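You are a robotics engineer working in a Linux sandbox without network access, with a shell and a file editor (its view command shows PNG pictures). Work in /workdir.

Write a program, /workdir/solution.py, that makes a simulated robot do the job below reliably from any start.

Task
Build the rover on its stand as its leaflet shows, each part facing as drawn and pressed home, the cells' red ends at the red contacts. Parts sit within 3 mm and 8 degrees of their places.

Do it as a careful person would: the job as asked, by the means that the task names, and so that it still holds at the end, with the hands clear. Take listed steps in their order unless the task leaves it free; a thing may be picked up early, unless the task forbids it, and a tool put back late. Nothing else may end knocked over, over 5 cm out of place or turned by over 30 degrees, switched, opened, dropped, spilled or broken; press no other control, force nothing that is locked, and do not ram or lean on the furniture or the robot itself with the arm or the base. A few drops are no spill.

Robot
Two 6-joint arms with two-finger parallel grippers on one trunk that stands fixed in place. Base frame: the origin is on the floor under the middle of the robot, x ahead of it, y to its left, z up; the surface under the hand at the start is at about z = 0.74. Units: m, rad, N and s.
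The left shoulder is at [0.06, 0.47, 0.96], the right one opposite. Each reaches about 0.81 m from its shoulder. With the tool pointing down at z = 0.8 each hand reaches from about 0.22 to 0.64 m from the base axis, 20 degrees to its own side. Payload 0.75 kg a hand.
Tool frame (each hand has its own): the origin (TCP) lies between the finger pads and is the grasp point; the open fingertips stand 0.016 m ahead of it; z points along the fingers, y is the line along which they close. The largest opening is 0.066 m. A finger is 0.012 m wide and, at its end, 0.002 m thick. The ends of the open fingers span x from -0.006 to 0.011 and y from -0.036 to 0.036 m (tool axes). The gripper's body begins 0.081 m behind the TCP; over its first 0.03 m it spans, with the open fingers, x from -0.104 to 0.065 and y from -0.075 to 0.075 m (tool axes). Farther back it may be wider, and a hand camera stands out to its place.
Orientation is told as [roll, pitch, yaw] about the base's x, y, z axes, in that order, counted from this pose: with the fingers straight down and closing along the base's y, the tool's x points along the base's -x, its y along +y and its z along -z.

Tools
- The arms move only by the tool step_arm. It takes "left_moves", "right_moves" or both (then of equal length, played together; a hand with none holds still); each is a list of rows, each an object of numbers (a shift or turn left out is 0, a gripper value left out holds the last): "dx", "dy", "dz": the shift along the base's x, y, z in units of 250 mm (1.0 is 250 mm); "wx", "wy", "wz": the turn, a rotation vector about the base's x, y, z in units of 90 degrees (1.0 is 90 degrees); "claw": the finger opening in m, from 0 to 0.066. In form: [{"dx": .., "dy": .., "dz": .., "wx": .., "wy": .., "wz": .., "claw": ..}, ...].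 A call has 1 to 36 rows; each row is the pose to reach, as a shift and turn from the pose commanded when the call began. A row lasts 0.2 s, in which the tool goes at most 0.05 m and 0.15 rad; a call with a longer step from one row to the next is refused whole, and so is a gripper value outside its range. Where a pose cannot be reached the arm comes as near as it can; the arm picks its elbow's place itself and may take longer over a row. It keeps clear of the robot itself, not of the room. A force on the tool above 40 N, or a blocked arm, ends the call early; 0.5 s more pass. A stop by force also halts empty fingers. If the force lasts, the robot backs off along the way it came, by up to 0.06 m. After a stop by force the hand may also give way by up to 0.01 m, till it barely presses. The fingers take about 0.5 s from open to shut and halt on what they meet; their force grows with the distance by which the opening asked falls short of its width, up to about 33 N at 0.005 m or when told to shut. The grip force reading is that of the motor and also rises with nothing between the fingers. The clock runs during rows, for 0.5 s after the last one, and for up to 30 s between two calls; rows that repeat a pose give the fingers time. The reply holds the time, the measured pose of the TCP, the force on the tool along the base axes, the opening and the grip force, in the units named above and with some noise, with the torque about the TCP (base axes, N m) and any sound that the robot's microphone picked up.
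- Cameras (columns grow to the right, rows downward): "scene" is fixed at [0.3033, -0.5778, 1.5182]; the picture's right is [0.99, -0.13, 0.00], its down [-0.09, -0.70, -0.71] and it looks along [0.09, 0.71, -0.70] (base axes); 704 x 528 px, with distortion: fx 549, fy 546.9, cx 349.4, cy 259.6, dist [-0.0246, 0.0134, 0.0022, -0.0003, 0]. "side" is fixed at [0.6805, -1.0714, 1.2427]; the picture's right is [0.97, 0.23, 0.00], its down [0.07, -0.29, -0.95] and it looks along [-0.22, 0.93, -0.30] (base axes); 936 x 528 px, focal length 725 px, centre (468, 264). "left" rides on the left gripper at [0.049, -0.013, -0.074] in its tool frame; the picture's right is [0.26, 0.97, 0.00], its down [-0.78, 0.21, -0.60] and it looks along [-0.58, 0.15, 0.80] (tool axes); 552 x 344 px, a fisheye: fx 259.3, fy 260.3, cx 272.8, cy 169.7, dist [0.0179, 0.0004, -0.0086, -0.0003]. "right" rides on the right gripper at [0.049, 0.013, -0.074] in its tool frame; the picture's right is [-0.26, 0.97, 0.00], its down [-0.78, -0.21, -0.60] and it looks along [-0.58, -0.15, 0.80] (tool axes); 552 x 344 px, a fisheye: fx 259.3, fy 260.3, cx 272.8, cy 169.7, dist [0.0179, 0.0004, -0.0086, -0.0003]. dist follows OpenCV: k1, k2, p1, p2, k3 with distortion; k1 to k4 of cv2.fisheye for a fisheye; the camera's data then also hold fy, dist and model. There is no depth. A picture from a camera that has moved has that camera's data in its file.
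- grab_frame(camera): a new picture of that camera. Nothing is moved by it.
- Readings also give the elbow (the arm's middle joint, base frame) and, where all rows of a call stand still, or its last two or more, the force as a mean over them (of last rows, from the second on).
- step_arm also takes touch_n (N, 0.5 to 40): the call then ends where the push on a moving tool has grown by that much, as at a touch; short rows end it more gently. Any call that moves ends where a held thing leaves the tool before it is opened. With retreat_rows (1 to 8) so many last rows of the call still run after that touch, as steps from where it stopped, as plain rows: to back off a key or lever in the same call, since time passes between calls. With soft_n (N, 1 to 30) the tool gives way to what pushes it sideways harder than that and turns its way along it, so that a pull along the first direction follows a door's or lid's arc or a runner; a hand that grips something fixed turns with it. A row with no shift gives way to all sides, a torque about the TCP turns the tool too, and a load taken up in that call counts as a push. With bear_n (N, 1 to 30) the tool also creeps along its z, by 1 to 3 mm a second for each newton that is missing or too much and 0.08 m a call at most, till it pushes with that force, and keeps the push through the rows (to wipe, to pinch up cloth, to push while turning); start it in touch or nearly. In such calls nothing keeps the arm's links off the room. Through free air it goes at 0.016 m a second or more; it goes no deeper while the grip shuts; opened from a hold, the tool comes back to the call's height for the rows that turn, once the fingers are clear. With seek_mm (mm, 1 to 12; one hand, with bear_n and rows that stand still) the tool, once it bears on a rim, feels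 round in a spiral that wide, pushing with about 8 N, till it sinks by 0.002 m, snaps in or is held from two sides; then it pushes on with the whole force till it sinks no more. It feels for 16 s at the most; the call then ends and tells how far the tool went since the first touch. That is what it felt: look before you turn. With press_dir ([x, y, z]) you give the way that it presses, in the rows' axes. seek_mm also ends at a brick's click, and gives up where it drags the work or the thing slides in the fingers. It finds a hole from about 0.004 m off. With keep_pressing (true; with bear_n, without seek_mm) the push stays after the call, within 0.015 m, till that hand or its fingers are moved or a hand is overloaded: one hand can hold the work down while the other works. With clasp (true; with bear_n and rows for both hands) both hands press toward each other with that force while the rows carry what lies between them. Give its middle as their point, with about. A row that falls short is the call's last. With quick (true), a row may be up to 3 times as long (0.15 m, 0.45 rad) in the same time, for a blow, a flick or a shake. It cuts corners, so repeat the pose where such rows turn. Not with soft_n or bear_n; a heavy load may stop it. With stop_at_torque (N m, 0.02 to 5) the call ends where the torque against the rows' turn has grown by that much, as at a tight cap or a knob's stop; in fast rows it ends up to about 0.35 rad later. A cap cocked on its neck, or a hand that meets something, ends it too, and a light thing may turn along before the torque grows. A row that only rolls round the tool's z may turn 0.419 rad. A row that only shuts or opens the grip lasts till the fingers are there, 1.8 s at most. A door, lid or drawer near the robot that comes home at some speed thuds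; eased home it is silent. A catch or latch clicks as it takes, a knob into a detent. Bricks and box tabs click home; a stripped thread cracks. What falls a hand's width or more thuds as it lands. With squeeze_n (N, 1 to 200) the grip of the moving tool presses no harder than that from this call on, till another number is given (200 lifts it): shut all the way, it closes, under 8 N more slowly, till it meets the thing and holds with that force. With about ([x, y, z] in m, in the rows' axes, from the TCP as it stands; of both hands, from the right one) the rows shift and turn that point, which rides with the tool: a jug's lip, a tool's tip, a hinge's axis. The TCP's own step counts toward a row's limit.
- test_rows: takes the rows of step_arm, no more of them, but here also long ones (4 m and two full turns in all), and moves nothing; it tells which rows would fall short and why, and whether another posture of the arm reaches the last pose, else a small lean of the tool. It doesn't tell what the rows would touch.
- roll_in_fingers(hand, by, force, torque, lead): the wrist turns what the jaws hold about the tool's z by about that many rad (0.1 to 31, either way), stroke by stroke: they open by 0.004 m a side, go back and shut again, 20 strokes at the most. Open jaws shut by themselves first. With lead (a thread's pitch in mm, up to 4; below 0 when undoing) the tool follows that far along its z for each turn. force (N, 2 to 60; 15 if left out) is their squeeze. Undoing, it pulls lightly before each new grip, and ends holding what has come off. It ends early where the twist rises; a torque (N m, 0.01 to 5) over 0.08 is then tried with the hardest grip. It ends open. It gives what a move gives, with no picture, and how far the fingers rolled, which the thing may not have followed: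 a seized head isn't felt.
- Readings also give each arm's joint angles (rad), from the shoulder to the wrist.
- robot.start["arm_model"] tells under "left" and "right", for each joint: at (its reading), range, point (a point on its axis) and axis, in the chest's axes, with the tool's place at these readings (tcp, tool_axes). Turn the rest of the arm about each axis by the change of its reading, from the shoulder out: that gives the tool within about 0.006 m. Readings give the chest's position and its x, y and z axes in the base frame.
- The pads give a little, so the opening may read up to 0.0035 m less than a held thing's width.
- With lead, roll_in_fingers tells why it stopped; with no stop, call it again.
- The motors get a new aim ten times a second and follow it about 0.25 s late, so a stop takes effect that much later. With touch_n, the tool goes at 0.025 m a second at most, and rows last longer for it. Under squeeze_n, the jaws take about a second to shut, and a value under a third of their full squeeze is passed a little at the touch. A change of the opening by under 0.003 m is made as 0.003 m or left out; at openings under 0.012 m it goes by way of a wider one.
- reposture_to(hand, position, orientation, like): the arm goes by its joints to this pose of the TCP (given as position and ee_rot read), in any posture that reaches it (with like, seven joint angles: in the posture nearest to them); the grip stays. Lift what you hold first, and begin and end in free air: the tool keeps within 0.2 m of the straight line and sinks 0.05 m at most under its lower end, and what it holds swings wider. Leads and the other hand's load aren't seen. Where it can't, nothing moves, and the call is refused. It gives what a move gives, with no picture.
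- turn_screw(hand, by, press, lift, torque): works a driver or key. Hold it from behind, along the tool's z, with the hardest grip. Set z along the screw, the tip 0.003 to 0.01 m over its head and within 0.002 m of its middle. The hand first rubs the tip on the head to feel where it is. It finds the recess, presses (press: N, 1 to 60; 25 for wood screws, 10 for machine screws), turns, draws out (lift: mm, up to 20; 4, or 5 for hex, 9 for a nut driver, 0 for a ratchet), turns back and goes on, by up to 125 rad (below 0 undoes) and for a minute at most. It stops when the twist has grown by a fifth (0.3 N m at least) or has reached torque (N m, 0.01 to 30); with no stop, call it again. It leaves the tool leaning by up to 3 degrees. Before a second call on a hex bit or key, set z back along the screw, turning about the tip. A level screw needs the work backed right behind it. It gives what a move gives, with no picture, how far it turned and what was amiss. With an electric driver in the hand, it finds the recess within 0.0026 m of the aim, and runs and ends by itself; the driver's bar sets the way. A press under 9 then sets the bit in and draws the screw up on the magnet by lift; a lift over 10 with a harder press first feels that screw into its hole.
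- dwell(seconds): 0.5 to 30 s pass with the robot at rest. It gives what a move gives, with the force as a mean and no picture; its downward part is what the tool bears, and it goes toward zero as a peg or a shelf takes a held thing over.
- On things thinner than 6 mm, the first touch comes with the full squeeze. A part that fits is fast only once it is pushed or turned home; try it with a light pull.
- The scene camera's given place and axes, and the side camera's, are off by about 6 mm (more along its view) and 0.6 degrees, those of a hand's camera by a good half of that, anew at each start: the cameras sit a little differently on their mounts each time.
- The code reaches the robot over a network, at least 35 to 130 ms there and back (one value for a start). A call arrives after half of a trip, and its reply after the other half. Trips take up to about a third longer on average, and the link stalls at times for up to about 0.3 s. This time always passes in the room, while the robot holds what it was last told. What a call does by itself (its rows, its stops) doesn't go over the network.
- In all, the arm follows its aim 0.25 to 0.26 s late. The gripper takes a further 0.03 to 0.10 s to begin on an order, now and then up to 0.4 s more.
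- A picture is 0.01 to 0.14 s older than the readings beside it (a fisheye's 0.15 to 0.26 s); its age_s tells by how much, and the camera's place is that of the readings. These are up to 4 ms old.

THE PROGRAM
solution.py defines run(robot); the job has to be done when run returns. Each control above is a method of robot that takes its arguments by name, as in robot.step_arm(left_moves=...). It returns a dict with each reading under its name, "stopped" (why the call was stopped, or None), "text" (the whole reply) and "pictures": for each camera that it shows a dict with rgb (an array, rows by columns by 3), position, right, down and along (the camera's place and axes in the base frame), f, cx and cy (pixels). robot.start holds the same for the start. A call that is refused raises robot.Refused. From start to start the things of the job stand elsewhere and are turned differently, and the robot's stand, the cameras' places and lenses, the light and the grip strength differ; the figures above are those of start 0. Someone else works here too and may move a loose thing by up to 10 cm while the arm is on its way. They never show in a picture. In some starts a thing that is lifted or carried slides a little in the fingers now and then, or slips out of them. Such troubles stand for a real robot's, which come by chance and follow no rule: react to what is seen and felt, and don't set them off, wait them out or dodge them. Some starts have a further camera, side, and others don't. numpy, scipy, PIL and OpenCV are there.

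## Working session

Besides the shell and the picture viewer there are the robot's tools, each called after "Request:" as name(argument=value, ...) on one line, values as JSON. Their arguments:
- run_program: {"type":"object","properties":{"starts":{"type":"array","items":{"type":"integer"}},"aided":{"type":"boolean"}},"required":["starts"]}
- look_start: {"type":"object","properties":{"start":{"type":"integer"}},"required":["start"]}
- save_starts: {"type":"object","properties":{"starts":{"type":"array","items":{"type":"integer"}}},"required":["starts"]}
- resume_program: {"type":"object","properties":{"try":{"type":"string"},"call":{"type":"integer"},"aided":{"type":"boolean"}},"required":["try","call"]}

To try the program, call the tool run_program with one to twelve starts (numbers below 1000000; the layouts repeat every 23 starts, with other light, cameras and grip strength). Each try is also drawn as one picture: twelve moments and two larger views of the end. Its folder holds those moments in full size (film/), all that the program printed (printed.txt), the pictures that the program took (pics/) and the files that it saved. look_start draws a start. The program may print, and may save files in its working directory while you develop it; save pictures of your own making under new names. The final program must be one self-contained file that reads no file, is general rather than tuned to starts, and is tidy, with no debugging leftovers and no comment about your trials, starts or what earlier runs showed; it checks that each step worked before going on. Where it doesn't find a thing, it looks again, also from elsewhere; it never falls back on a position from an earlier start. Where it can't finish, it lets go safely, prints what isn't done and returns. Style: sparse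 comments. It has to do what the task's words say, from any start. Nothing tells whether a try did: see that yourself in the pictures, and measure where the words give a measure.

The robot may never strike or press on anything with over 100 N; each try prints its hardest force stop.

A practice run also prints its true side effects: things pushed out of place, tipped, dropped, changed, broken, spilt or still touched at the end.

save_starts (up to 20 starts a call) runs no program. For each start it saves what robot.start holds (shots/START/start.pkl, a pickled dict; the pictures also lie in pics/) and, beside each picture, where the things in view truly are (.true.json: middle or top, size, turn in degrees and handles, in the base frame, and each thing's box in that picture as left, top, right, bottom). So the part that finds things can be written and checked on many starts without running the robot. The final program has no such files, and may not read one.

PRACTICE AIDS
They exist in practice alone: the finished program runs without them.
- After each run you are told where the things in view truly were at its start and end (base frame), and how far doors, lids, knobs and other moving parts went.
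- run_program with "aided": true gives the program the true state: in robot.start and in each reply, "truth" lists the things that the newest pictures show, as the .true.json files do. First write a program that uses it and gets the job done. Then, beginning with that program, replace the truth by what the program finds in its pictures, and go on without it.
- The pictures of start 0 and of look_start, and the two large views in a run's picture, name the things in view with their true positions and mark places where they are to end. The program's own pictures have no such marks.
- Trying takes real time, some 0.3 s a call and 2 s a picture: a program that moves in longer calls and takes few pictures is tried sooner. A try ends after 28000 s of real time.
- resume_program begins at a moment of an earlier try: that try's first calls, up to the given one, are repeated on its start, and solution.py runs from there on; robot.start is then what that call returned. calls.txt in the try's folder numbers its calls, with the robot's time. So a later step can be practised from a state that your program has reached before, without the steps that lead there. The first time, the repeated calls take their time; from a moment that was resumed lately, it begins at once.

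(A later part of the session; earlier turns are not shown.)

```bash
cd /workdir && cat src/a_geom.py src/a_zcolours.py src/b_kin.py
```

```text
import contextlib
import copy
import functools
import itertools

import cv2
import numpy as np
from scipy.spatial import ConvexHull
from scipy.spatial.transform import Rotation

# Lengths are in millimetres; a pose is a 4 x 4 matrix.
EX, EY, EZ = np.eye(3)
DEG = np.pi / 180
RANDOM = np.random.default_rng(0)


# ---------------------------------------------------------------- poses

def length(v):
    return np.sqrt(np.einsum("...i,...i->...", v, v))


def unit(v):
    v = np.asarray(v, float)
    return v / np.maximum(length(v), 1e-12)[..., None]


def rot(vector):
    return cv2.Rodrigues(np.asarray(vector, float))[0]


def rotvec(R):
    return Rotation.from_matrix(R[:3, :3]).as_rotvec()


def pose(p=(0, 0, 0), R=None):
    T = np.eye(4)
    T[:3, 3] = p
    if R is not None:
        T[:3, :3] = R
    return T


def inv(T):
    return pose(-T[:3, :3].T @ T[:3, 3], T[:3, :3].T)


def apply(T, points):
    return np.asarray(points, float) @ T[:3, :3].T + T[:3, 3]


def shifted(T, by):
    return pose(T[:3, 3] + by, T[:3, :3])


def nudged(T, step):
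    """T shifted by step[:3] and turned about its own origin by step[3:]."""
    return pose(T[:3, 3] + step[:3], rot(step[3:]) @ T[:3, :3])


def between(A, B):
    """The step that nudges A to B."""
    return np.r_[B[:3, 3] - A[:3, 3], rotvec(B[:3, :3] @ A[:3, :3].T)]


def lever(reach):
    """Turns a nudge about one point into the same nudge about a point that far from it."""
    return np.block([[np.eye(3), np.cross(np.eye(3), reach).T], [np.zeros((3, 3)), np.eye(3)]])


def apart(A, B):
    step = between(A, B)
    return np.linalg.norm(step[:3]), np.linalg.norm(step[3:])


def swing(a, b):
    """The smallest rotation that takes direction a to b."""
    a, b = unit(a), unit(b)
    axis = np.cross(a, b)
    if np.linalg.norm(axis) < 1e-9:
        axis = np.cross(a, EX if abs(a[0]) < 0.9 else EY)
    return rot(unit(axis) * np.arccos(np.clip(a @ b, -1, 1)))


# ---------------------------------------------------------------- solids

def rectangle(hx, hy, corner=0.0):
    if not corner:
        return np.array([(hx, hy), (-hx, hy), (-hx, -hy), (hx, -hy)], float)
    a = np.linspace(0, np.pi / 2, 5)
    arc = np.c_[hx - corner + corner * np.cos(a), hy - corner + corner * np.sin(a)]
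    return np.vstack([arc * s for s in ((1, 1), (-1, 1), (-1, -1), (1, -1))])


def circle(r):
    n = 12 if r < 3.2 else 20 if r < 12 else 32
    a = np.arange(n) * 2 * np.pi / n
    return np.c_[np.cos(a), np.sin(a)] * r * (1 + (np.pi / n) ** 2 / 3)


def loft(rings, at, axis):
    points = np.vstack([np.c_[ring + at, np.full(len(ring), h)] for ring, h in rings])
    return points[:, {"z": [0, 1, 2], "y": [0, 2, 1], "x": [2, 0, 1]}[axis]]


def box(colour, at, half, span, wall=0.0, corner=0.0, axis="z"):
    """A block, or with a wall a socket; at and half are across the axis."""
    outer = loft([(rectangle(*half, corner), h) for h in span], at, axis)
    hole = loft([(rectangle(half[0] - wall, half[1] - wall), h) for h in span], at, axis) if wall else None
    return colour, outer, hole, corner, axis


def rod(colour, at, profile, bore=0.0, axis="z"):
    """A turned piece; profile lists (radius, height)."""
    outer = loft([(circle(r), h) for r, h in profile], at, axis)
    hole = loft([(circle(bore), h) for _, h in (profile[0], profile[-1])], at, axis) if bore else None
    return colour, outer, hole, max(r for r, _ in profile), axis


def hull(points):
    """Planes of the convex hull, and its edges as (vertex, vertex, plane, plane)."""
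    h = ConvexHull(points)
    planes, face = np.unique(np.round(h.equations, 4) + 0.0, axis=0, return_inverse=True)
    face = face.ravel()
    edges = [(*np.delete(h.simplices[i], k), face[i], face[j])
             for i in range(len(face)) for k, j in enumerate(h.neighbors[i])
             if i < j and planes[face[i], :3] @ planes[face[j], :3] < 0.9999]
    return planes, np.array(edges)


class Shape:
    """Convex solids, some with a hole through them, and points along their edges."""

    def __init__(self, solids, spacing=1.0):
        self.solids, self.colours, rows, vertices = [], [], [], []
        for colour, outer, hole, _, _ in solids:
            planes, bore = None, None
            for points in (outer, hole):
                if points is None:
                    continue
                found, edges = hull(points)
                base = sum(map(len, vertices))
                vertices.append(points)
                for i, j, a, b in edges:
                    n = max(1, int(np.linalg.norm(points[i] - points[j]) / spacing))
                    rows += [(base + i, base + j, (k + 0.5) / n, *found[a, :3], *found[b, :3], len(self.solids))
                             for k in range(n)]
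                if points is outer:
                    planes = found
                else:
                    bore = found[np.abs(found[:, :3] @ unit(hole[len(hole) // 2] - hole[0])) < 0.5]
            self.solids.append((planes, bore, outer))
            self.colours.append(COLOUR_NAMES.index(colour))
        self.colours = np.array(self.colours)
        self.centres = np.array([(v.min(0) + v.max(0)) / 2 for _, _, v in self.solids])
        self.halves = np.array([np.ptp(v, axis=0) / 2 for _, _, v in self.solids])
        self.radii = np.array([np.linalg.norm(v - c, axis=1).max() for (_, _, v), c in zip(self.solids, self.centres)])
        self.corners = np.array([solid[3] for solid in solids], np.float32)
        self.across = np.array([[a != solid[4] for a in "xyz"] for solid in solids], np.float32)
        self.vertices = np.vstack(vertices)
        rows = np.array(rows)
        self.ends, self.share = rows[:, :2].astype(int), rows[:, 2:3]
        a, b = self.vertices[self.ends[:, 0]], self.vertices[self.ends[:, 1]]
        self.points, self.tangents = a + (b - a) * self.share, unit(b - a)
        self.normals = rows[:, 3:9].reshape(-1, 2, 3)
        self.owner = rows[:, 9].astype(int)
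        self.sharp = (self.normals[:, 0] * self.normals[:, 1]).sum(1) < 0.7
        self.spacing = spacing
        self.lot = (np.arange(len(rows)) * 0.618034) % 1
        self.middle = (self.vertices.min(0) + self.vertices.max(0)) / 2
        self.half = np.ptp(self.vertices, axis=0) / 2
        self.radius = np.linalg.norm(self.vertices - self.middle, axis=1).max()

    def distance(self, points, most):
        """Distance of each point to the solids, taken as filled, rounded blocks; told up to a limit."""
        least = np.full(len(points), np.inf, np.float32)
        points = np.ascontiguousarray(points.T, np.float32)
        near = length(np.clip(self.centres, points.min(1), points.max(1)) - self.centres) < self.radii + most
        for centre, half, corner, across in zip(self.centres[near], self.halves[near], self.corners[near], self.across[near]):
            q = np.abs(points - centre[:, None].astype(np.float32)) - (half - corner * across)[:, None].astype(np.float32)
            q = np.maximum(q, 0) ** 2
            least = np.minimum(least, np.maximum(np.sqrt(across @ q) - corner, 0) ** 2 + (1 - across) @ q)
        return np.sqrt(least)

    def cast(self, origin, rays):
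        """Depth, solid and normal of the first hit of each ray."""
        depth, which, normal = np.full(len(rays), np.inf), np.full(len(rays), -1), np.zeros((len(rays), 3))
        to = self.centres - origin
        along = to @ rays.T
        near = along > np.sqrt(np.maximum((to * to).sum(1) - self.radii ** 2, 0))[:, None] - 1e-6
        near[(to * to).sum(1) < self.radii ** 2] = True
        for k in np.flatnonzero(near.any(1)):
            index = np.flatnonzero(near[k])
            planes, bore, _ = self.solids[k]
            t0, n0, t1, _ = self.chord(planes, origin, rays[index])
            if bore is not None:
                h0, _, h1, n1 = self.chord(bore, origin, rays[index])
                within = (h0 < t0) & (t0 < h1)
                t0 = np.where(within, h1, t0)
                n0[within] = -n1[within]
            hit = (t0 < t1) & (t0 > 0) & (t0 < depth[index])
            index = index[hit]
            depth[index], which[index], normal[index] = t0[hit], k, n0[hit]
        return depth, which, normal

    @staticmethod
    def chord(planes, origin, rays):
        slope = rays @ planes[:, :3].T
        slope[np.abs(slope) < 1e-9] = 1e-9
        t = -(planes[:, :3] @ origin + planes[:, 3]) / slope
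        entry, leave = np.where(slope < 0, t, -np.inf), np.where(slope > 0, t, np.inf)
        i, j, row = entry.argmax(1), leave.argmin(1), np.arange(len(rays))
        return entry[row, i], planes[i, :3], leave[row, j], planes[j, :3]


def cast(bodies, origin, rays):
    """Depth, colour, normal and body of the first hit among (shape, pose) pairs."""
    n = len(rays)
    depth, colour, normal, body = np.full(n, np.inf), np.full(n, -1), np.zeros((n, 3)), np.full(n, -1)
    for k, (shape, T) in enumerate(bodies):
        R = T[:3, :3]
        to = apply(T, shape.middle) - origin
        reach = to @ to - shape.radius ** 2
        index = np.flatnonzero(rays @ to > np.sqrt(reach)) if reach > 0 else np.arange(n)
        if not len(index):
            continue
        d, which, nrm = shape.cast((origin - T[:3, 3]) @ R, rays[index] @ R)
        hit = d < depth[index]
        index = index[hit]
        depth[index], colour[index], normal[index], body[index] = d[hit], shape.colours[which[hit]], nrm[hit] @ R.T, k
    return depth, colour, normal, body


def clearance(bodies, centres, radii, most=30.0):
    """Least room between (shape, pose) pairs and each set of spheres, told up to a limit."""
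    least = np.full(len(centres), float(most))
    for group in (radii > 12, radii <= 12):
        sets = np.flatnonzero(least > -10)
        if not group.any() or not len(sets):
            continue
        points, reach = centres[sets][:, group].reshape(-1, 3), np.tile(radii[group], len(sets))
        room, low, high = np.full(len(points), float(most)), points.T.copy().min(1), points.T.copy().max(1)
        for shape, T in bodies:
            middle, half = apply(T, shape.middle), np.abs(T[:3, :3]) @ shape.half
            if length(np.maximum(np.abs(np.clip(middle, low, high) - middle) - half, 0)) > most + radii[group].max():
                continue
            local = (points - T[:3, 3]) @ T[:3, :3]
            index = np.flatnonzero(length(np.maximum(np.abs(local - shape.middle) - shape.half, 0)) <= room.clip(0) + reach)
            if len(index):
                room[index] = np.minimum(room[index], shape.distance(local[index], most + reach[index].max()) - reach[index])
        least[sets] = np.minimum(least[sets], room.reshape(len(sets), -1).min(1))
    return least


def sphere_gap(centres, radii, others, sizes):
    """Least room between each set of spheres and one other set."""
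    room = np.empty(len(centres))
    for k in range(0, len(centres), 100):
        a = centres[k:k + 100]
        squares = (a * a).sum(2)[..., None] - 2 * a @ others.T + (others * others).sum(1)
        room[k:k + 100] = ((np.sqrt(np.abs(squares)) - sizes).min(2) - radii).min(1)
    return room


# ---------------------------------------------------------------- colours

# Against the mat: log brightness and its spread; two hue coordinates, their spread outward and sideways.
COLOURS = dict(
    blue=(-0.04, 0.28, -0.30, -0.54, 0.18, 0.05), black=(-1.10, 0.42, 0.06, 0.10, 0.15, 0.07),
    white=(0.30, 0.32, 0.03, 0.10, 0.06, 0.035), red=(-0.25, 0.38, 0.91, 0.53, 0.30, 0.06),
    yellow=(-0.33, 0.32, 0.22, 0.85, 0.20, 0.05), green=(-0.55, 0.30, -0.63, 0.08, 0.24, 0.06),
    lime=(-0.04, 0.27, -0.53, 0.24, 0.16, 0.05), orange=(-0.06, 0.30, 0.48, 0.70, 0.26, 0.05),
    copper=(-0.50, 0.40, 0.54, 0.63, 0.19, 0.06), pink=(0.18, 0.27, 0.57, 0.14, 0.17, 0.04),
    teal=(0.02, 0.27, -0.57, -0.23, 0.19, 0.04), silver=(0.15, 0.42, 0.03, 0.08, 0.09, 0.06),
    grey=(0.06, 0.32, 0.0, 0.01, 0.04, 0.03), mat=(0.0, 0.22, 0.0, 0.01, 0.04, 0.03),
    wood=(0.31, 0.20, 0.14, 0.29, 0.11, 0.04), blind=(-1.30, 0.37, 0.10, 0.21, 0.10, 0.05),
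    paper=(0.30, 0.32, 0.03, 0.10, 0.06, 0.035))
COLOUR_NAMES = list(COLOURS)
TONE_MEANS = np.array([(light, a, b) for light, _, a, b, _, _ in COLOURS.values()])
TONE_SCALES = np.array([rot(EX * np.arctan2(b, a)) / (spread, outward, sideways)
                        for _, spread, a, b, outward, sideways in COLOURS.values()])


# ---------------------------------------------------------------- kinematics

UPPER_ARM, FOREARM, HAND_LENGTH = np.array([59.6, 0, 300.0]), 300.0, 199.7
JOINT_RANGE = np.array([(-3.05, 3.05), (-1.81, 1.22), (0.04, 3.1), (-3.05, 3.05), (-1.83, 2.2), (-3.05, 3.05)])
TOOL_DOWN = np.diag([-1.0, 1, -1])


def about(axis, angle):
    """Rotation matrices about a coordinate axis, for any array of angles."""
    i, j = (axis + 1) % 3, (axis + 2) % 3
    R = np.zeros(np.shape(angle) + (3, 3))
    R[..., axis, axis] = 1
    R[..., i, i] = R[..., j, j] = np.cos(angle)
    R[..., j, i] = np.sin(angle)
    R[..., i, j] = -R[..., j, i]
    return R


def poses(p, R):
    T = np.zeros(np.broadcast_shapes(np.shape(p)[:-1], np.shape(R)[:-2]) + (4, 4))
    T[..., :3, :3], T[..., :3, 3], T[..., 3, 3] = R, p, 1
    return T


class Chain:
    """One arm's six joints; side is -1 for the left arm and 1 for the right one."""

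    def __init__(self, side, shoulder, heading=0.0):
        self.side, self.shoulder, self.heading = side, np.array(shoulder, float), heading

    def links(self, q):
        """Frames of the upper arm, forearm, wrist and tool; elbow and wrist points."""
        q = np.moveaxis(np.asarray(q, float), -1, 0)
        upper = about(2, self.side * q[0] + self.heading) @ about(1, q[1])
        fore = upper @ about(1, q[2])
        wrist = fore @ about(2, self.side * q[3]) @ about(1, q[4])
        elbow = self.shoulder + upper @ UPPER_ARM
        return upper, fore, wrist, wrist @ about(2, self.side * q[5]), elbow, elbow + fore[..., 2] * FOREARM

    def forward(self, q):
        *_, R, _, wrist = self.links(q)
        return poses(wrist + R[..., 2] * HAND_LENGTH, R)

    def solve(self, T):
        """Joint angles with the elbow up, and the distance from shoulder to wrist."""
        R = T[..., :3, :3]
        w = T[..., :3, 3] - R[..., 2] * HAND_LENGTH - self.shoulder
        reach, upper = np.linalg.norm(w, axis=-1), np.linalg.norm(UPPER_ARM)
        crank = np.arctan2(UPPER_ARM[0], UPPER_ARM[2])
        bend = np.arccos(np.clip((reach ** 2 - upper ** 2 - FOREARM ** 2) / (2 * upper * FOREARM), -1, 1))
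        waist = np.arctan2(w[..., 1], w[..., 0])
        lift = (np.arctan2(np.hypot(w[..., 0], w[..., 1]), w[..., 2]) - crank
                - np.arctan2(FOREARM * np.sin(bend), upper + FOREARM * np.cos(bend)))
        M = np.swapaxes(about(2, waist) @ about(1, lift + bend + crank), -1, -2) @ R
        q = [self.side * (waist - self.heading), lift, bend + crank, self.side * np.arctan2(M[..., 1, 2], M[..., 0, 2]),
             np.arccos(np.clip(M[..., 2, 2], -1, 1)), self.side * np.arctan2(M[..., 2, 1], -M[..., 2, 0])]
        return np.stack(q, -1), reach

    def jacobian(self, q):
        """How the tool is nudged by each joint."""
        upper, fore, wrist, R, elbow, centre = self.links(q)
        axes = np.array([self.side * EZ, upper[:, 1], upper[:, 1], self.side * fore[:, 2], wrist[:, 1], self.side * R[:, 2]])
        levers = centre + R[:, 2] * HAND_LENGTH - np.array([self.shoulder, self.shoulder, elbow, centre, centre, centre])
        return np.c_[np.cross(axes, levers), axes].T


def nominal_mount(side):
    along, right = unit([-0.5768, -0.1527 * side, 0.8025]), unit([-0.256 * side, 0.9667, 0])
    down = unit(np.cross(along, right))
    return pose([48.7, 12.9 * side, -73.7], np.c_[np.cross(down, along), down, along])
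```

```bash
cd /workdir && cat src/e_arm.py
```

```text
# ---------------------------------------------------------------- arms

# Per joint: rad per N m of weight and of push, and the lag that friction causes without a load.
SAG = np.array([0, 2.6, 2.4, 10, 7, 15]) / 1000
GIVE = np.array([12, 3.4, 2.7, 11, 7, 20]) / 1000
PLAY = np.array([1.2, 3.5, 3, 2.3, 3.3, 2.5]) / 1000
BIG = np.array([False, True, True, False, False, False])
PEDESTAL = np.array([170.0, 830.0])


def gravity_torque(chain, q):
    upper, fore, _, R, elbow, wrist = chain.links(q)
    J, tcp, torque = chain.jacobian(q), wrist + R[:, 2] * HAND_LENGTH, np.zeros(6)
    for mass, at, joints in ((0.8, chain.shoulder + upper @ (20, 0, 206), 2), (0.75, elbow + fore[:, 2] * 190, 3),
                             (0.12, wrist + R[:, 2] * 45, 5), (0.6, tcp + R @ (-24, 0, -90), 6)):
        weight = -9.81e-3 * mass * EZ
        torque[:joints] += (np.r_[weight, np.cross(at - tcp, weight)] @ J)[:joints]
    return torque


class Calibration:
    """Where the fingers truly are at given joint readings, learnt from pictures of the chassis."""

    LOCAL = np.array([0.04, 0.06, 0.06, 0.15, 0.15, 0.2]) * DEG
    SPAN = np.array([0.25, 0.25, 0.3, 0.5, 0.5, 0.7])
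    PROBES = RANDOM.uniform((-0.4, 0.6, 0.45, -1.3, 0.5, -3), (1.2, 1.2, 1.3, 1.3, 1.9, 3), (50, 6))

    def __init__(self, chain):
        self.chain, self.offsets, self.drift, self.sightings = chain, np.zeros(6), np.zeros((16, 3)), []

    def features(self, q):
        """The nudges that each source of error, at its usual size, gives the tool."""
        q = q + self.offsets
        upper, fore, _, R, _, wrist = self.chain.links(q)
        J, torque, nothing = self.chain.jacobian(q), gravity_torque(self.chain, q), np.zeros((3, 2))
        reach = wrist + R[:, 2] * HAND_LENGTH - self.chain.shoulder
        return np.hstack([
            J * np.array([1, 1.5, 2, 3, 3, 3]) * DEG,
            np.r_[np.diag([12.0, 12, 3]), np.zeros((3, 3))],
            np.array([np.r_[np.cross(e, reach), e] for e in (EX, EY)]).T * 0.3 * DEG,
            np.r_[np.c_[upper[:, 2], fore[:, 2]], nothing] * 2,
            np.r_[R, np.zeros((3, 3))] * 2,
            np.r_[nothing, R[:, :2]] * 0.5 * DEG,
            (J * torque)[:, 1:] * np.array([0.2, 0.5, 2, 2, 5]) * DEG,
            (J * np.tanh(torque / (1, 1, 1, 0.05, 0.05, 0.01)))[:, 3:] * 0.5 * DEG]), J * self.LOCAL

    def kinship(self, a, b):
        return np.exp(-0.5 * (((a[:, None] - b) / self.SPAN) ** 2).sum(2)).repeat(6, 0).repeat(6, 1)

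    def add(self, q, T, info):
        self.sightings = self.sightings[:12] + self.sightings[12:][-70:] + [(q, T, info)]
        self.qs = np.array([q for q, _, _ in self.sightings])
        for again in (True, False):
            F, local = (np.vstack(x) for x in zip(*map(self.features, self.qs)))
            covariance = F @ F.T + local @ local.T * self.kinship(self.qs, self.qs)
            errors = []
            for k, (q, T, info) in enumerate(self.sightings):
                rows = slice(6 * k, 6 * k + 6)
                covariance[rows, rows] += (np.linalg.inv(info + belief(50, 20)) + np.linalg.inv(belief(0.2, 0.08))
                                           + 0.3 * local[rows] @ local[rows].T)
                errors.append(between(self.chain.forward(q + self.offsets), T) + self.chain.jacobian(q + self.offsets) @ self.offsets)
            self.F, self.local, self.inverse = F, local, np.linalg.inv(covariance)
            self.weights = self.inverse @ np.concatenate(errors)
            if again:
                self.offsets = (F.T @ self.weights)[:6] * np.array([1, 1.5, 2, 3, 3, 3]) * DEG
        Ts = np.array([self.predict(q)[0] for q in self.PROBES])
        wrists = (self.chain.forward(self.PROBES + self.offsets) - Ts)[:, :3] @ (0, 0, -HAND_LENGTH, 1)
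        self.drift = np.linalg.lstsq(Ts.reshape(-1, 16), wrists, rcond=None)[0]

    def rough(self, Ts):
        """The chain's joint angles for many tool poses, and the distance from shoulder to wrist."""
        return self.chain.solve(poses(Ts[..., :3, 3] + Ts.reshape(*Ts.shape[:-2], 16) @ self.drift, Ts[..., :3, :3]))

    def predict(self, q):
        """The tool's pose and its covariance."""
        T, (F, local) = self.chain.forward(q + self.offsets), self.features(q)
        covariance = F @ F.T + 1.3 * local @ local.T
        if not self.sightings:
            return T, covariance
        shared = F @ self.F.T + local @ self.local.T * self.kinship(q[None], self.qs)
        step = shared @ self.weights - self.chain.jacobian(q + self.offsets) @ self.offsets
        return nudged(T, step), covariance - shared @ self.inverse @ shared.T


class Trouble(Exception):
    """A step didn't work."""


class Link:
    """The robot and its latest readings."""

    def __init__(self, robot):
        self.robot, self.reply, self.snaps = robot, robot.start, 0

    def listen(self, reply):
        self.snaps += any(line.startswith("heard") and "snap" in line for line in reply.get("text", "").splitlines())
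        return reply

    def step(self, **arguments):
        self.reply = self.listen(self.robot.step_arm(**arguments))
        return self.reply

    def picture(self, camera):
        return Picture(self.listen(self.robot.grab_frame(camera=camera))["pictures"][camera])


class Arm:
    """q is the joint readings, aim the joint angles last commanded, tool the fingers' true pose."""

    def __init__(self, link, name):
        self.link, self.name, self.side = link, name, -1 if name == "left" else 1
        start = link.reply
        shoulder = np.array(start["chest position"]) + np.array(start["arm_model"][name]["point"][1]) @ np.array(start["chest axes"])
        self.motors = Chain(self.side, shoulder * 1000)
        self.mount = nominal_mount(self.side)
        self.aim, self.idle = self.q - self.sag(self.q), self.force
        self.grey, self.load, self.shunned = None, None, []
        self.home = self.motors.solve(pose((300, -480 * self.side, 1010), TOOL_DOWN))[0]
        self.set_origin(pose())

    def set_origin(self, T):
        self.chain = Chain(self.side, apply(inv(T), self.motors.shoulder), -rotvec(T)[2])
        self.calibration = Calibration(self.chain)

    def reading(self, name):
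        return np.array(self.link.reply[f"{self.name}_{name}"])

    @property
    def q(self):
        R = Rotation.from_euler("xyz", self.reading("ee_rot")).as_matrix() @ TOOL_DOWN
        return self.motors.solve(pose(self.reading("position") * 1000, R))[0]

    @property
    def gap(self):
        return float(self.reading("finger_gap")) * 1000

    @property
    def force(self):
        return self.reading("ft_force")

    @property
    def tool(self):
        return self.calibration.predict(self.q)[0]

    @property
    def lag(self):
        return self.aim + self.sag(self.q) - self.q

    def sag(self, q):
        return SAG * gravity_torque(self.motors, q)

    def play(self, q):
        return PLAY + 0.58 * BIG * np.abs(self.sag(q))

    def push(self, way):
        return (self.idle - self.force) @ way

    def joints(self, T):
        q = self.calibration.rough(T)[0] - self.calibration.offsets
        for _ in range(3):
            J = self.chain.jacobian(q + self.calibration.offsets)
            q = q + np.clip(np.linalg.solve(J, between(self.calibration.predict(q)[0], T)), -0.1, 0.1)
        return q

    def jacobian(self, point):
        return lever(self.tool[:3, :3] @ point) @ self.chain.jacobian(self.q + self.calibration.offsets)

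    def pedestal_room(self, q):
        """Room between the hand and the robot's own stand, as the robot reckons it."""
        Ts, (centres, radii, _) = self.motors.forward(q), hand_spheres(self.side)
        outside = centres[radii > 20] @ np.swapaxes(Ts[..., :3:2, :3], -1, -2) + Ts[..., None, :3:2, 3] - PEDESTAL
        return (length(outside.clip(0)) - radii[radii > 20]).min(-1)

    def strain(self, Ts):
        """Rough joint readings for many tool poses, and how awkward each is; inf where out of reach."""
        true, reach = self.calibration.rough(Ts)
        q = true - self.calibration.offsets
        room = np.minimum(q - JOINT_RANGE[:, 0], JOINT_RANGE[:, 1] - q)
        room[..., 2] = np.minimum(room[..., 2], np.minimum(q[..., 2], true[..., 2]) - 0.46)
        room[..., 3] -= 0.5
        room[..., 4] = np.minimum(room[..., 4], q[..., 4] - 0.2)
        cost = (np.maximum(1 - room / (0.2, 0.1, 0.4, 0.6, 0.3, 0.3), 0) ** 2).sum(-1)
        ok = (room.min(-1) > 0.04) & (reach > 280)
        ok[ok] = self.pedestal_room(q[ok]) > 18
        return q, np.where(ok, cost, np.inf)

    def limb(self, q):
        """Spheres along the forearm."""
        *_, elbow, wrist = self.chain.links(q + self.calibration.offsets)
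        return elbow[..., None, :] + (wrist - elbow)[..., None, :] * np.linspace(0, 0.8, 5)[:, None], np.full(5, 50.0)

    # ------------------------------------------------------------ free moves

    def send(self, aims, claw=None):
        """Commands joint angles row by row; False if that was cut short."""
        while len(aims):
            count = 20 if len(aims) > 22 else len(aims)
            start, rows = self.motors.forward(self.aim), []
            for aim in self.motors.forward(aims[:count]):
                step = between(start, aim) / (250, 250, 250, np.pi / 2, np.pi / 2, np.pi / 2)
                rows.append(dict(zip(("dx", "dy", "dz", "wx", "wy", "wz"), step.tolist())))
                if claw is not None:
                    rows[-1]["claw"] = float(np.clip(claw, 0, 66)) / 1000
            reply = self.link.step(**{f"{self.name}_moves": rows})
            if reply["stopped"] or "out of reach" in reply["text"]:
                self.aim = self.q
                return False
            self.aim, aims = aims[count - 1], aims[count:]
        return True

    def grip(self, claw):
        self.send([self.aim] * 3, claw)

    def spaced(self, path, pace):
        """Joint angles for the rows along a path, eased at both ends."""
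        fine = np.vstack([np.linspace(a, b, int(np.abs(b - a).max() / 0.02) + 2) for a, b in zip(path, path[1:])])
        Ts = self.motors.forward(fine)
        turn = np.linalg.norm(np.diff(Ts[:, :3, :3], axis=0), axis=(1, 2)) / np.sqrt(2)
        shift = np.linalg.norm(np.diff(Ts[:, :3, 3], axis=0), axis=1)
        way = np.r_[0, np.cumsum(np.max([shift / 45, turn / 0.14, np.abs(np.diff(fine, axis=0)).max(1) / 0.2], 0) / pace + 1e-9)]
        n = int(np.ceil(way[-1] + (1 if way[-1] > 1 else 0)))
        strides = np.r_[0.5, np.ones(n - 2), 0.5] if n > 1 else np.ones(1)
        marks = np.cumsum(strides) / strides.sum() * way[-1]
        return np.stack([np.interp(marks, way, column) for column in fine.T], 1)

    def follow(self, path, pace=1.0, claw=None):
        """Runs through joint waypoints, allowing for sag and friction; False if that was cut short."""
        begin = anchor = self.q
        aims, sense = [self.aim], np.clip(self.lag / self.play(begin), -1, 1)
        for q in self.spaced([begin, *path], pace):
            moved = np.abs(q - anchor) > 0.001
            sense, anchor = np.where(moved, np.sign(q - anchor), sense), np.where(moved, q, anchor)
            aim = q - self.sag(q) + sense * self.play(q)
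            pieces = int(max(np.array(apart(*self.motors.forward([aims[-1], aim]))) / (47, 0.143))) + 1
            aims += list(np.linspace(aims[-1], aim, pieces + 1)[1:])
        if not self.send(aims[1:] + aims[-1:], claw):
            return False
        # A lag that friction can't explain means that the command isn't where it was thought to be.
        play, lag = self.play(self.q), self.lag
        likely = lag - 0.3 * (lag - sense * play) * (sense * (self.q - begin) > 0.05)
        self.aim, self.idle = self.aim + np.clip(likely, -play - 0.006, play + 0.006) - lag, self.force
        return True

    def glide(self, T, pace=0.5, claw=None):
        """Goes to a tool pose in a straight line."""
        now = self.tool
        step = between(now, T)
        count = int(np.linalg.norm(step[:3]) / 20) + 1
        return self.follow([self.joints(nudged(now, step * k / count)) for k in range(1, count + 1)], pace, claw)

    # ------------------------------------------------------------ fine moves

    def turns(self, step, point, free):
        """Changes of the free joints that come nearest to nudging a point of the tool by a step."""
        weights, change = np.array([1, 1, 1, 30, 30, 30.0]), np.zeros(6)
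        change[free] = np.linalg.lstsq(weights[:, None] * self.jacobian(point)[:, free], weights * step, rcond=None)[0]
        return change

    def shift(self, step, point):
        """Nudges a point of the tool; the big joints stick when they turn back, so they are spared small turns."""
        change, lag = self.turns(step, point, PLAY > 0), self.lag
        change = self.turns(step, point, ~(BIG & (change * lag < 0) & (np.abs(change) < 0.004)))
        change *= min(1, 0.03 / (np.abs(change).max() + 1e-9))
        sense = np.sign(change) * (np.abs(change) > 0.001)
        self.inch(change + sense * np.maximum(0.7 * self.play(self.q) - sense * lag, 0))

    def inch(self, *changes):
        if not self.send([self.aim + change for change in changes + changes[-1:]]):
            raise Trouble("the arm was stopped")

    def creep(self, T, point, way, short=0.0):
        """Steers a point of the tool along a way to its place at pose T, or to a touch; gives the distance left.

        Where it would get within the distance short of that place while off its line, it first corrects that."""
        before, stride, waited = np.inf, 0, 0
        for _ in range(40):
            error = between(self.tool @ pose(point), T @ pose(point))
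            left = error[:3] @ way
            aside = error[:3] - left * way
            stalled = before - left < 0.35 * stride and stride > 1
            if 1.2 < before - left < np.inf and left > short + 1:
                self.idle = self.force
            dbg_step(self, left, aside, error[3:], way)
            if left < 0.5 or self.push(way) > (3.5 if stalled else 10):
                break
            stride = min(left, np.clip(left - short - 1, 2, 4))
            if left - stride < short < left - 0.3 and length(aside) > 0.7 and waited < 4:
                stride, waited = 0.3, waited + 1
            before = left
            self.shift(np.r_[(0.8 if left > short - 1.5 else 0.3) * aside + stride * way, 0.6 * error[3:]], point)
        return left

    def bear(self, force, point, way):
        """Takes one step toward pushing with that force along a way, and with none across it."""
        error = force * way + self.force - self.idle
        along = error @ way
        aside = error - along * way
        change = np.clip(along, -9, 6) * way + 0.4 * unit(aside) * np.clip(length(aside) - 3, 0, 6)
        change = GIVE * (change @ self.jacobian(point)[:3]) / 1000
        self.inch(change / 2, change)

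    def ease(self, point, way):
        for _ in range(6):
            if self.push(way) < 2.5:
                break
            self.bear(-1, point, way)

    def wiggle(self, radius, point, way):
        """Rubs a point of the tool once round a circle across a way."""
        across = swing(EZ, way)[:, :2]
        u, v = (self.turns(np.r_[direction, 0, 0, 0], point, ~BIG).clip(-0.008, 0.008) for direction in across.T)
        angles = np.arange(10) * 40 * DEG + RANDOM.uniform(0, 7)
        self.inch(*(radius * (u * np.cos(a) + v * np.sin(a)) for a in angles), np.zeros(6))
```

```bash
cd /workdir && cat src/f_bench.py
```

```text
# ---------------------------------------------------------------- the bench

CHASSIS, FIXTURES, BENCH = Shape(chassis()), Shape(fixtures(), 2), Shape(bench(), 20)
LEAFLET, LEAFLET_FOOT, LEAFLET_LEAN = Shape(leaflet(), 5), Shape(leaflet_foot(), 10), pose(R=rot(30.5 * DEG * EY))
NEXT_STATION, PALM = Shape(next_station(), 100), Shape(palm(), 100)
STATION = [(CHASSIS, pose()), (FIXTURES, pose()), (BENCH, pose())]
looks_of = functools.cache(Looks)


@functools.cache
def finger_shape(gap, colour="blind"):
    return Shape(fingers(gap, colour), 1 if colour == "black" else 10)


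def supporter(shape, clues, edge_share=1.0):
    """A function that scores poses of a shape by the mean support of several pictures."""
    def score(Ts, spread):
        total = 0
        for clue in clues:
            faces, edges = clue.scores(looks_of(shape), Ts, spread)
            total = total + faces + edge_share * edges
        return total / len(clues)
    return score


def find_station(picture):
    """How well the chassis shows, the station's pose in the base frame, and the picture posed in the station's."""
    picture = picture.posed(shifted(picture.T, (-450, 0, -740)), [(BENCH, pose())])
    score = supporter(CHASSIS, [Clues(picture, np.zeros(3), 600)])
    Ts = np.array([pose((x, y, 0), rot(EZ * yaw * DEG)) for x in range(-120, 121, 15)
                   for y in range(-300, 301, 15) for yaw in (-15, 0, 15)])
    Ts = Ts[np.argsort(-score(Ts, 16))[:6]]
    Ts, scores = anneal(score, Ts, CHASSIS.middle, np.outer([12, 8, 5, 3, 2], (1, 1, 0.3)), np.outer([6, 4, 2, 1, 1], EZ))
    T = fit_edges(CHASSIS, Ts[0], [(picture, [])], belief(10, (0.6, 0.6, 3)), (4, 3, 2), gap=2)[0]
    eye, seen = picture.T[:3, 3], apply(T, 57 * EZ)
    seen = eye + (seen - eye) * (eye[2] - 57) / (eye[2] - seen[2])
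    return scores[0], pose(seen + (450, 0, 683), rot(EZ * rotvec(T)[2])), picture.posed(inv(T) @ picture.T, STATION)


class Bench:
    """The two arms and what is known of the things around them."""

    def __init__(self, robot, parts):
        self.link = Link(robot)
        self.arms = [Arm(self.link, name) for name in ("left", "right")]
        self.parts, self.scene_camera, self.margin, self.leeway = parts, None, 45, 0.0
        self.easel = [(LEAFLET, pose((170, y, 0)) @ LEAFLET_LEAN) for y in (-200, 200)]
        self.rover, self.jolted, self.walls = pose(), False, [(NEXT_STATION, pose())]

    def other(self, arm):
        return self.arms[1 - self.arms.index(arm)]

    def bodies(self, *but):
        return [(CHASSIS, self.rover)] + STATION[1:] + self.easel + [
            (part.shape, part.T) for part in self.parts if part.T is not None and not part.holder and part not in but]

    def obstacles(self, *but):
        return self.bodies(*but) + self.walls

    def hands(self, *but):
        """The hands and what they hold, as bodies."""
        found = []
        for arm in self.arms:
            tool = arm.tool
            if arm not in but:
                found += [(finger_shape(round(arm.gap) or -2), tool), (PALM, tool)]
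            if arm.load and arm.load not in but:
                found.append((arm.load.shape, tool @ arm.load.grip))
        return found

    # ------------------------------------------------------------ moving

    def bulk(self, arm, q, gap=None):
        """Spheres that fill an arm's hand, forearm and load at many joint readings."""
        Ts = arm.chain.forward(q + arm.calibration.offsets)
        error = between(arm.chain.forward(q[0] + arm.calibration.offsets), arm.calibration.predict(q[0])[0])
        Ts[:, :3, 3] += error[:3]
        groups = [hand_at(Ts, arm.gap if gap is None else gap, arm.side), arm.limb(q)]
        if arm.load:
            points = apply(arm.load.grip, arm.load.skin)
            groups.append((points @ Ts[:, :3, :3].transpose(0, 2, 1) + Ts[:, None, :3, 3], np.ones(len(points))))
        return np.concatenate([c for c, _ in groups], 1), np.concatenate([r for _, r in groups])

    def room(self, arm, q, gap=None):
        """Clearance from the bench, the things on it and the other arm."""
        centres, radii = self.bulk(arm, q, gap)
        other = self.other(arm)
        theirs, sizes = self.bulk(other, other.q[None])
        return np.min([clearance(self.obstacles(), centres, radii, self.margin + 5), arm.pedestal_room(q) - 8,
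                       sphere_gap(centres, radii, theirs[0], sizes)], 0)

    def route(self, arm, goal, gap=None):
        """Joint waypoints that keep clear of everything, or None."""
        begin = arm.q
        ends = [self.room(arm, q[None], gap)[0] for q in (begin, goal)]
        lifts = [np.array([0, -a, b, 0, 0, 0]) for a, b in ((0, 0), (0.12, 0.04), (0.25, 0.15), (0.45, 0.4))]
        routes = [[begin, begin + a, goal + b, goal] for a in lifts for b in lifts]
        routes.sort(key=lambda r: np.abs(np.diff(r, axis=0)).sum())
        for _ in range(120):
            a, b = (lifts[RANDOM.integers(4)] + RANDOM.normal(size=6) * (0.1, 0.05, 0.15, 0.1, 0.15, 0) for _ in "ab")
            middle = (begin + goal) / 2
            middle[:3] += RANDOM.random() * (arm.home[:3] - middle[:3]) + lifts[RANDOM.integers(4)][:3]
            routes.append([begin, begin + a * RANDOM.random(), middle, goal + b * RANDOM.random(), goal])
        best, fallback = -self.margin, None
        for route in routes:
            q = np.vstack([np.linspace(a, b, int((np.abs(b - a) * (40, 40, 30, 15, 15, 8)).max()) + 2) for a, b in zip(route, route[1:])])
            inner = np.array(route[1:-1])
            if (inner[:, 4] < min(0.2, begin[4])).any() or (inner[:, 2] < min(0.5, begin[2])).any() or (
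                    np.abs(inner - JOINT_RANGE.mean(1)) > np.ptp(JOINT_RANGE, axis=1) / 2).any():
                continue
            tips = arm.chain.forward(q + arm.calibration.offsets)[:, :3, 3]
            way = np.r_[0, np.cumsum(length(np.diff(tips, axis=0)))]
            room = self.room(arm, q, gap)
            short = (room - np.minimum(self.margin, np.minimum(ends[0] + 0.2 * way, ends[1] + 0.2 * (way[-1] - way)) - 2)).min()
            if arm.load:
                overhang = np.maximum(-175 - tips[:, 0], tips[:, 1] - 390)
                short = min(short, -0.03 * (overhang.max() - max(overhang[0], overhang[-1], 0) - 5))
            if short >= 0:
                return route[1:]
            if short > best and room.min() >= min(6, min(ends) - 1):
                best, fallback = short, route[1:]
        return fallback

    def travel(self, arm, goal, claw=None, pace=1.0):
        route = self.route(arm, goal, claw)
        if route is None:
            raise Trouble("no free way for the arm")
        if not arm.follow(route, pace, claw):
            raise Trouble("the arm was stopped on its way")

    @staticmethod
    def parked(arm):
        return np.abs(arm.q - arm.home)[:3].max() < 0.15

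    def park(self, arm):
        if not self.parked(arm):
            self.travel(arm, np.r_[arm.home[:3], 0, arm.home[4], np.clip(arm.q[5], -1.5, 1.5)])

    # ------------------------------------------------------------ seeing

    def viewpoints(self, arm, marks, distance, elevation=60, unlike=(), but=(), avoid=None):
        """Joint readings from which the hand's camera has some spots in view, with their costs, best first."""
        marks, directions = np.atleast_2d(marks).astype(float), sphere_points(260)
        target, directions = marks.mean(0), directions[directions[:, 2] > 0.25]
        bodies = self.bodies(*but) + self.hands(arm, *but)
        hidden = np.mean([cast(bodies, mark, directions)[0] < distance for mark in marks], 0)
        cost = 2 * np.abs(np.arcsin(directions[:, 2]) - elevation * DEG) + 6 * hidden
        for eye in unlike:
            cost += 4 * (directions @ unit(eye - target)) ** 6
        sight = swing((-0.36, -0.1 * arm.side, 1), EZ)
        R = np.array([swing(EZ, -d) for d in directions])[:, None] @ about(2, np.arange(16) * np.pi / 8) @ sight
        found = []
        for stretch in (1, 1.25, 1.6):
            Ts = poses((target + directions * distance * stretch)[:, None] - R @ arm.mount[:3, 3], R)
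            q, strain = arm.strain(Ts)
            total = cost[:, None] + strain + 5 * (stretch - 1) + 0.5 * np.abs(q - arm.q).max(-1)
            found.append(np.c_[total.ravel(), q.reshape(-1, 6)])
        found = np.vstack(found)
        found = found[np.argsort(found[:, 0])[:np.isfinite(found[:, 0]).sum()]]
        for k in range(0, len(found), 200):
            some = found[k:k + 200]
            if avoid:
                some = some[sphere_gap(*self.bulk(arm, some[:, 1:], 66), *avoid) > 45]
            if len(some) > 3:
                some = some[self.room(arm, some[:, 1:], None if arm.load else 66) > 0.7 * self.margin]
            if len(some) > 3:
                return some[:, 1:], some[:, 0]
        return [], [np.inf]

    def go_to_view(self, arm, marks, distance, **wishes):
        for q in self.viewpoints(arm, marks, distance, **wishes)[0][:12:3]:
            route = self.route(arm, q, None if arm.load else 66)
            if route and arm.follow(route, claw=None if arm.load else 66):
                return
        raise Trouble("no place to look from")

    def posed(self, arm, picture, q, *but):
        if arm.grey is not None:
            picture.grey = arm.grey
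        tool = arm.calibration.predict(q)[0]
        picture.hands = self.hands(arm, *but) + [(finger_shape(round(arm.gap) or -2), tool)]
        picture = picture.posed(tool @ arm.mount, self.bodies(*but) + picture.hands)
        arm.grey = picture.grey
        return picture

    def look(self, arm, *but):
        """A picture from a hand; where it shows the chassis, it also teaches the arm where it is."""
        picture, q = self.link.picture(arm.name), arm.q
        picture.sighted = self.sight_chassis(arm, self.posed(arm, picture, q), q)
        return self.posed(arm, picture, q, *but)

    def sight_chassis(self, arm, picture, q):
        tool, covariance = arm.calibration.predict(q)
        if np.linalg.norm(picture.T[:3, 3] - CHASSIS.middle) > 450:
            return False
        M = lever(self.rover[:3, 3] - tool[:3, 3])
        covariance = M @ covariance @ M.T
        doubt, T = np.sqrt(np.trace(covariance[:3, :3])), self.rover
        others = [body for body in picture.bodies if body[0] is not CHASSIS]
        slide = np.diag([25.0 * self.jolted, 0, 0, 0, 0, 0])
        if doubt > 6 or self.jolted:
            score = supporter(CHASSIS, [Clues(picture.posed(picture.T, [(BENCH, pose())] + picture.hands), CHASSIS.middle, 200)])
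        if doubt > 6:
            Ts = np.array([nudged(T, step) for step in RANDOM.multivariate_normal(np.zeros(6), 1.5 * covariance, 600)])
            Ts = Ts[np.argsort(-score(Ts, 16))[:6]]
            T = anneal(score, Ts, CHASSIS.middle, (10, 8, 6, 4, 3, 2, 2, 1), (4, 3, 3, 2, 2, 1.5, 1, 1), 40)[0][0]
        starts = [T]
        if self.jolted:
            Ts = np.array([shifted(T, x * EX) for x in range(-24, 25, 2)])
            starts.append(Ts[score(Ts, 3).argmax()])
        widths = (8, 5, 3, 2) if doubt > 2.5 or self.jolted else (4, 2)
        fits = [fit_edges(CHASSIS, T, [(picture, others)], np.linalg.inv(2 * covariance + 4 * slide), widths, self.rover, 4) for T in starts]
        T, info, (outline,) = max(fits, key=lambda fit: fit[2][0].weights.sum())
        dbg_sight(arm, self, T, outline, doubt)
        if outline.weights.sum() < 60 or outline.weights.mean() < 0.25:
            return False
        if self.jolted:
            noise = np.linalg.inv(info / 4 + belief(50, 20))
            self.slid(slide[0] @ np.linalg.solve(covariance + noise + slide, between(self.rover, T)))
        arm.calibration.add(q, self.rover @ inv(T) @ tool, M.T @ (info / 4) @ M)
        return True

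    def slid(self, distance):
        """Notes that the chassis has slid along its stand."""
        dbg("slid %.1f" % distance)
        self.jolted = False
        if abs(distance) > 0.6:
            self.rover = shifted(self.rover, distance * EX)
            for part in self.parts:
                if part.seat:
                    part.T = shifted(part.T, distance * EX)

    def overview(self):
        picture = self.link.picture("scene")
        picture.hands = self.hands()
        return picture.posed(self.scene_camera, self.bodies() + picture.hands)

    # ------------------------------------------------------------ getting ready

    def set_up(self):
        """Finds the station and the easel and calibrates both arms; gives the pictures taken."""
        found = []
        for turn in (0, 0.6, -0.6):
            for arm in self.arms:
                arm.follow([arm.home + (turn, 0, 0, 0, 0, 0)], claw=66)
            found.append(find_station(self.link.picture("scene")))
            dbg("station", turn, found[-1][0], found[-1][1][:3, 3])
            if found[-1][0] > 0.45:
                break
        score, origin, scene = max(found, key=lambda station: station[0])
        if score < 0.1:
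            raise Trouble("the chassis isn't in sight")
        self.scene_camera = scene.T
        self.walls.append((Shape([box("blind", (PEDESTAL[0] - 300, 0), (300, 620), (600, PEDESTAL[1]))], 100), inv(origin)))
        for arm in self.arms:
            arm.set_origin(origin)
        pictures = [scene]
        for arm in self.arms:
            pictures += self.calibrate(arm)
            self.park(arm)
        self.find_easel(pictures)
        self.margin = 20
        return pictures

    def calibrate(self, arm):
        shots = []
        for x, distance, elevation in ((0, 250, 60), (-40, 220, 45), (30, 220, 60), (-30, 210, 75)):
            self.go_to_view(arm, (x, 0, 95), distance - 35, elevation=elevation, unlike=[p.T[:3, 3] for p, _ in shots])
            shots.append((self.posed(arm, self.link.picture(arm.name), arm.q), arm.q))
        self.fit_mount(arm, [picture for picture, _ in shots])
        waiting = shots
        for _ in range(2):
            waiting = [(picture, q) for picture, q in waiting if not self.sight_chassis(arm, self.posed(arm, picture, q), q)]
        if len(waiting) > 2:
            raise Trouble(f"the {arm.name} hand can't make out the chassis")
        return [self.posed(arm, picture, q) for picture, q in shots]

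    @staticmethod
    def fit_mount(arm, pictures):
        """Finds how the camera sits on the hand from the outline of the fingers."""
        views = [(picture.posed(arm.mount, []), []) for picture in pictures]
        T = fit_edges(finger_shape(66, "black"), pose(), views, belief(3, 0.3), (30, 16, 8, 4, 2), gap=4, rim=True)[0]
        arm.mount = inv(T) @ arm.mount

    def find_easel(self, pictures):
        score = supporter(LEAFLET, [Clues(picture.posed(picture.T, STATION), np.array([300.0, 0, 130]), 700) for picture in pictures])
        Ts = np.array([pose((x, y, 0), rot(EZ * yaw * DEG)) @ LEAFLET_LEAN for x in range(150, 351, 20)
                       for y in range(-250, 251, 25) for yaw in (-20, -10, 0, 10, 20)])
        Ts = Ts[np.argsort(-score(Ts, 30))[:4]]
        T = anneal(score, Ts, np.zeros(3), np.outer([20, 12, 8, 5, 3], (1, 1, 0)), np.outer([6, 4, 2, 1, 1], EZ))[0][0]
        self.easel = [(LEAFLET, T), (LEAFLET_FOOT, T @ inv(LEAFLET_LEAN))]
```

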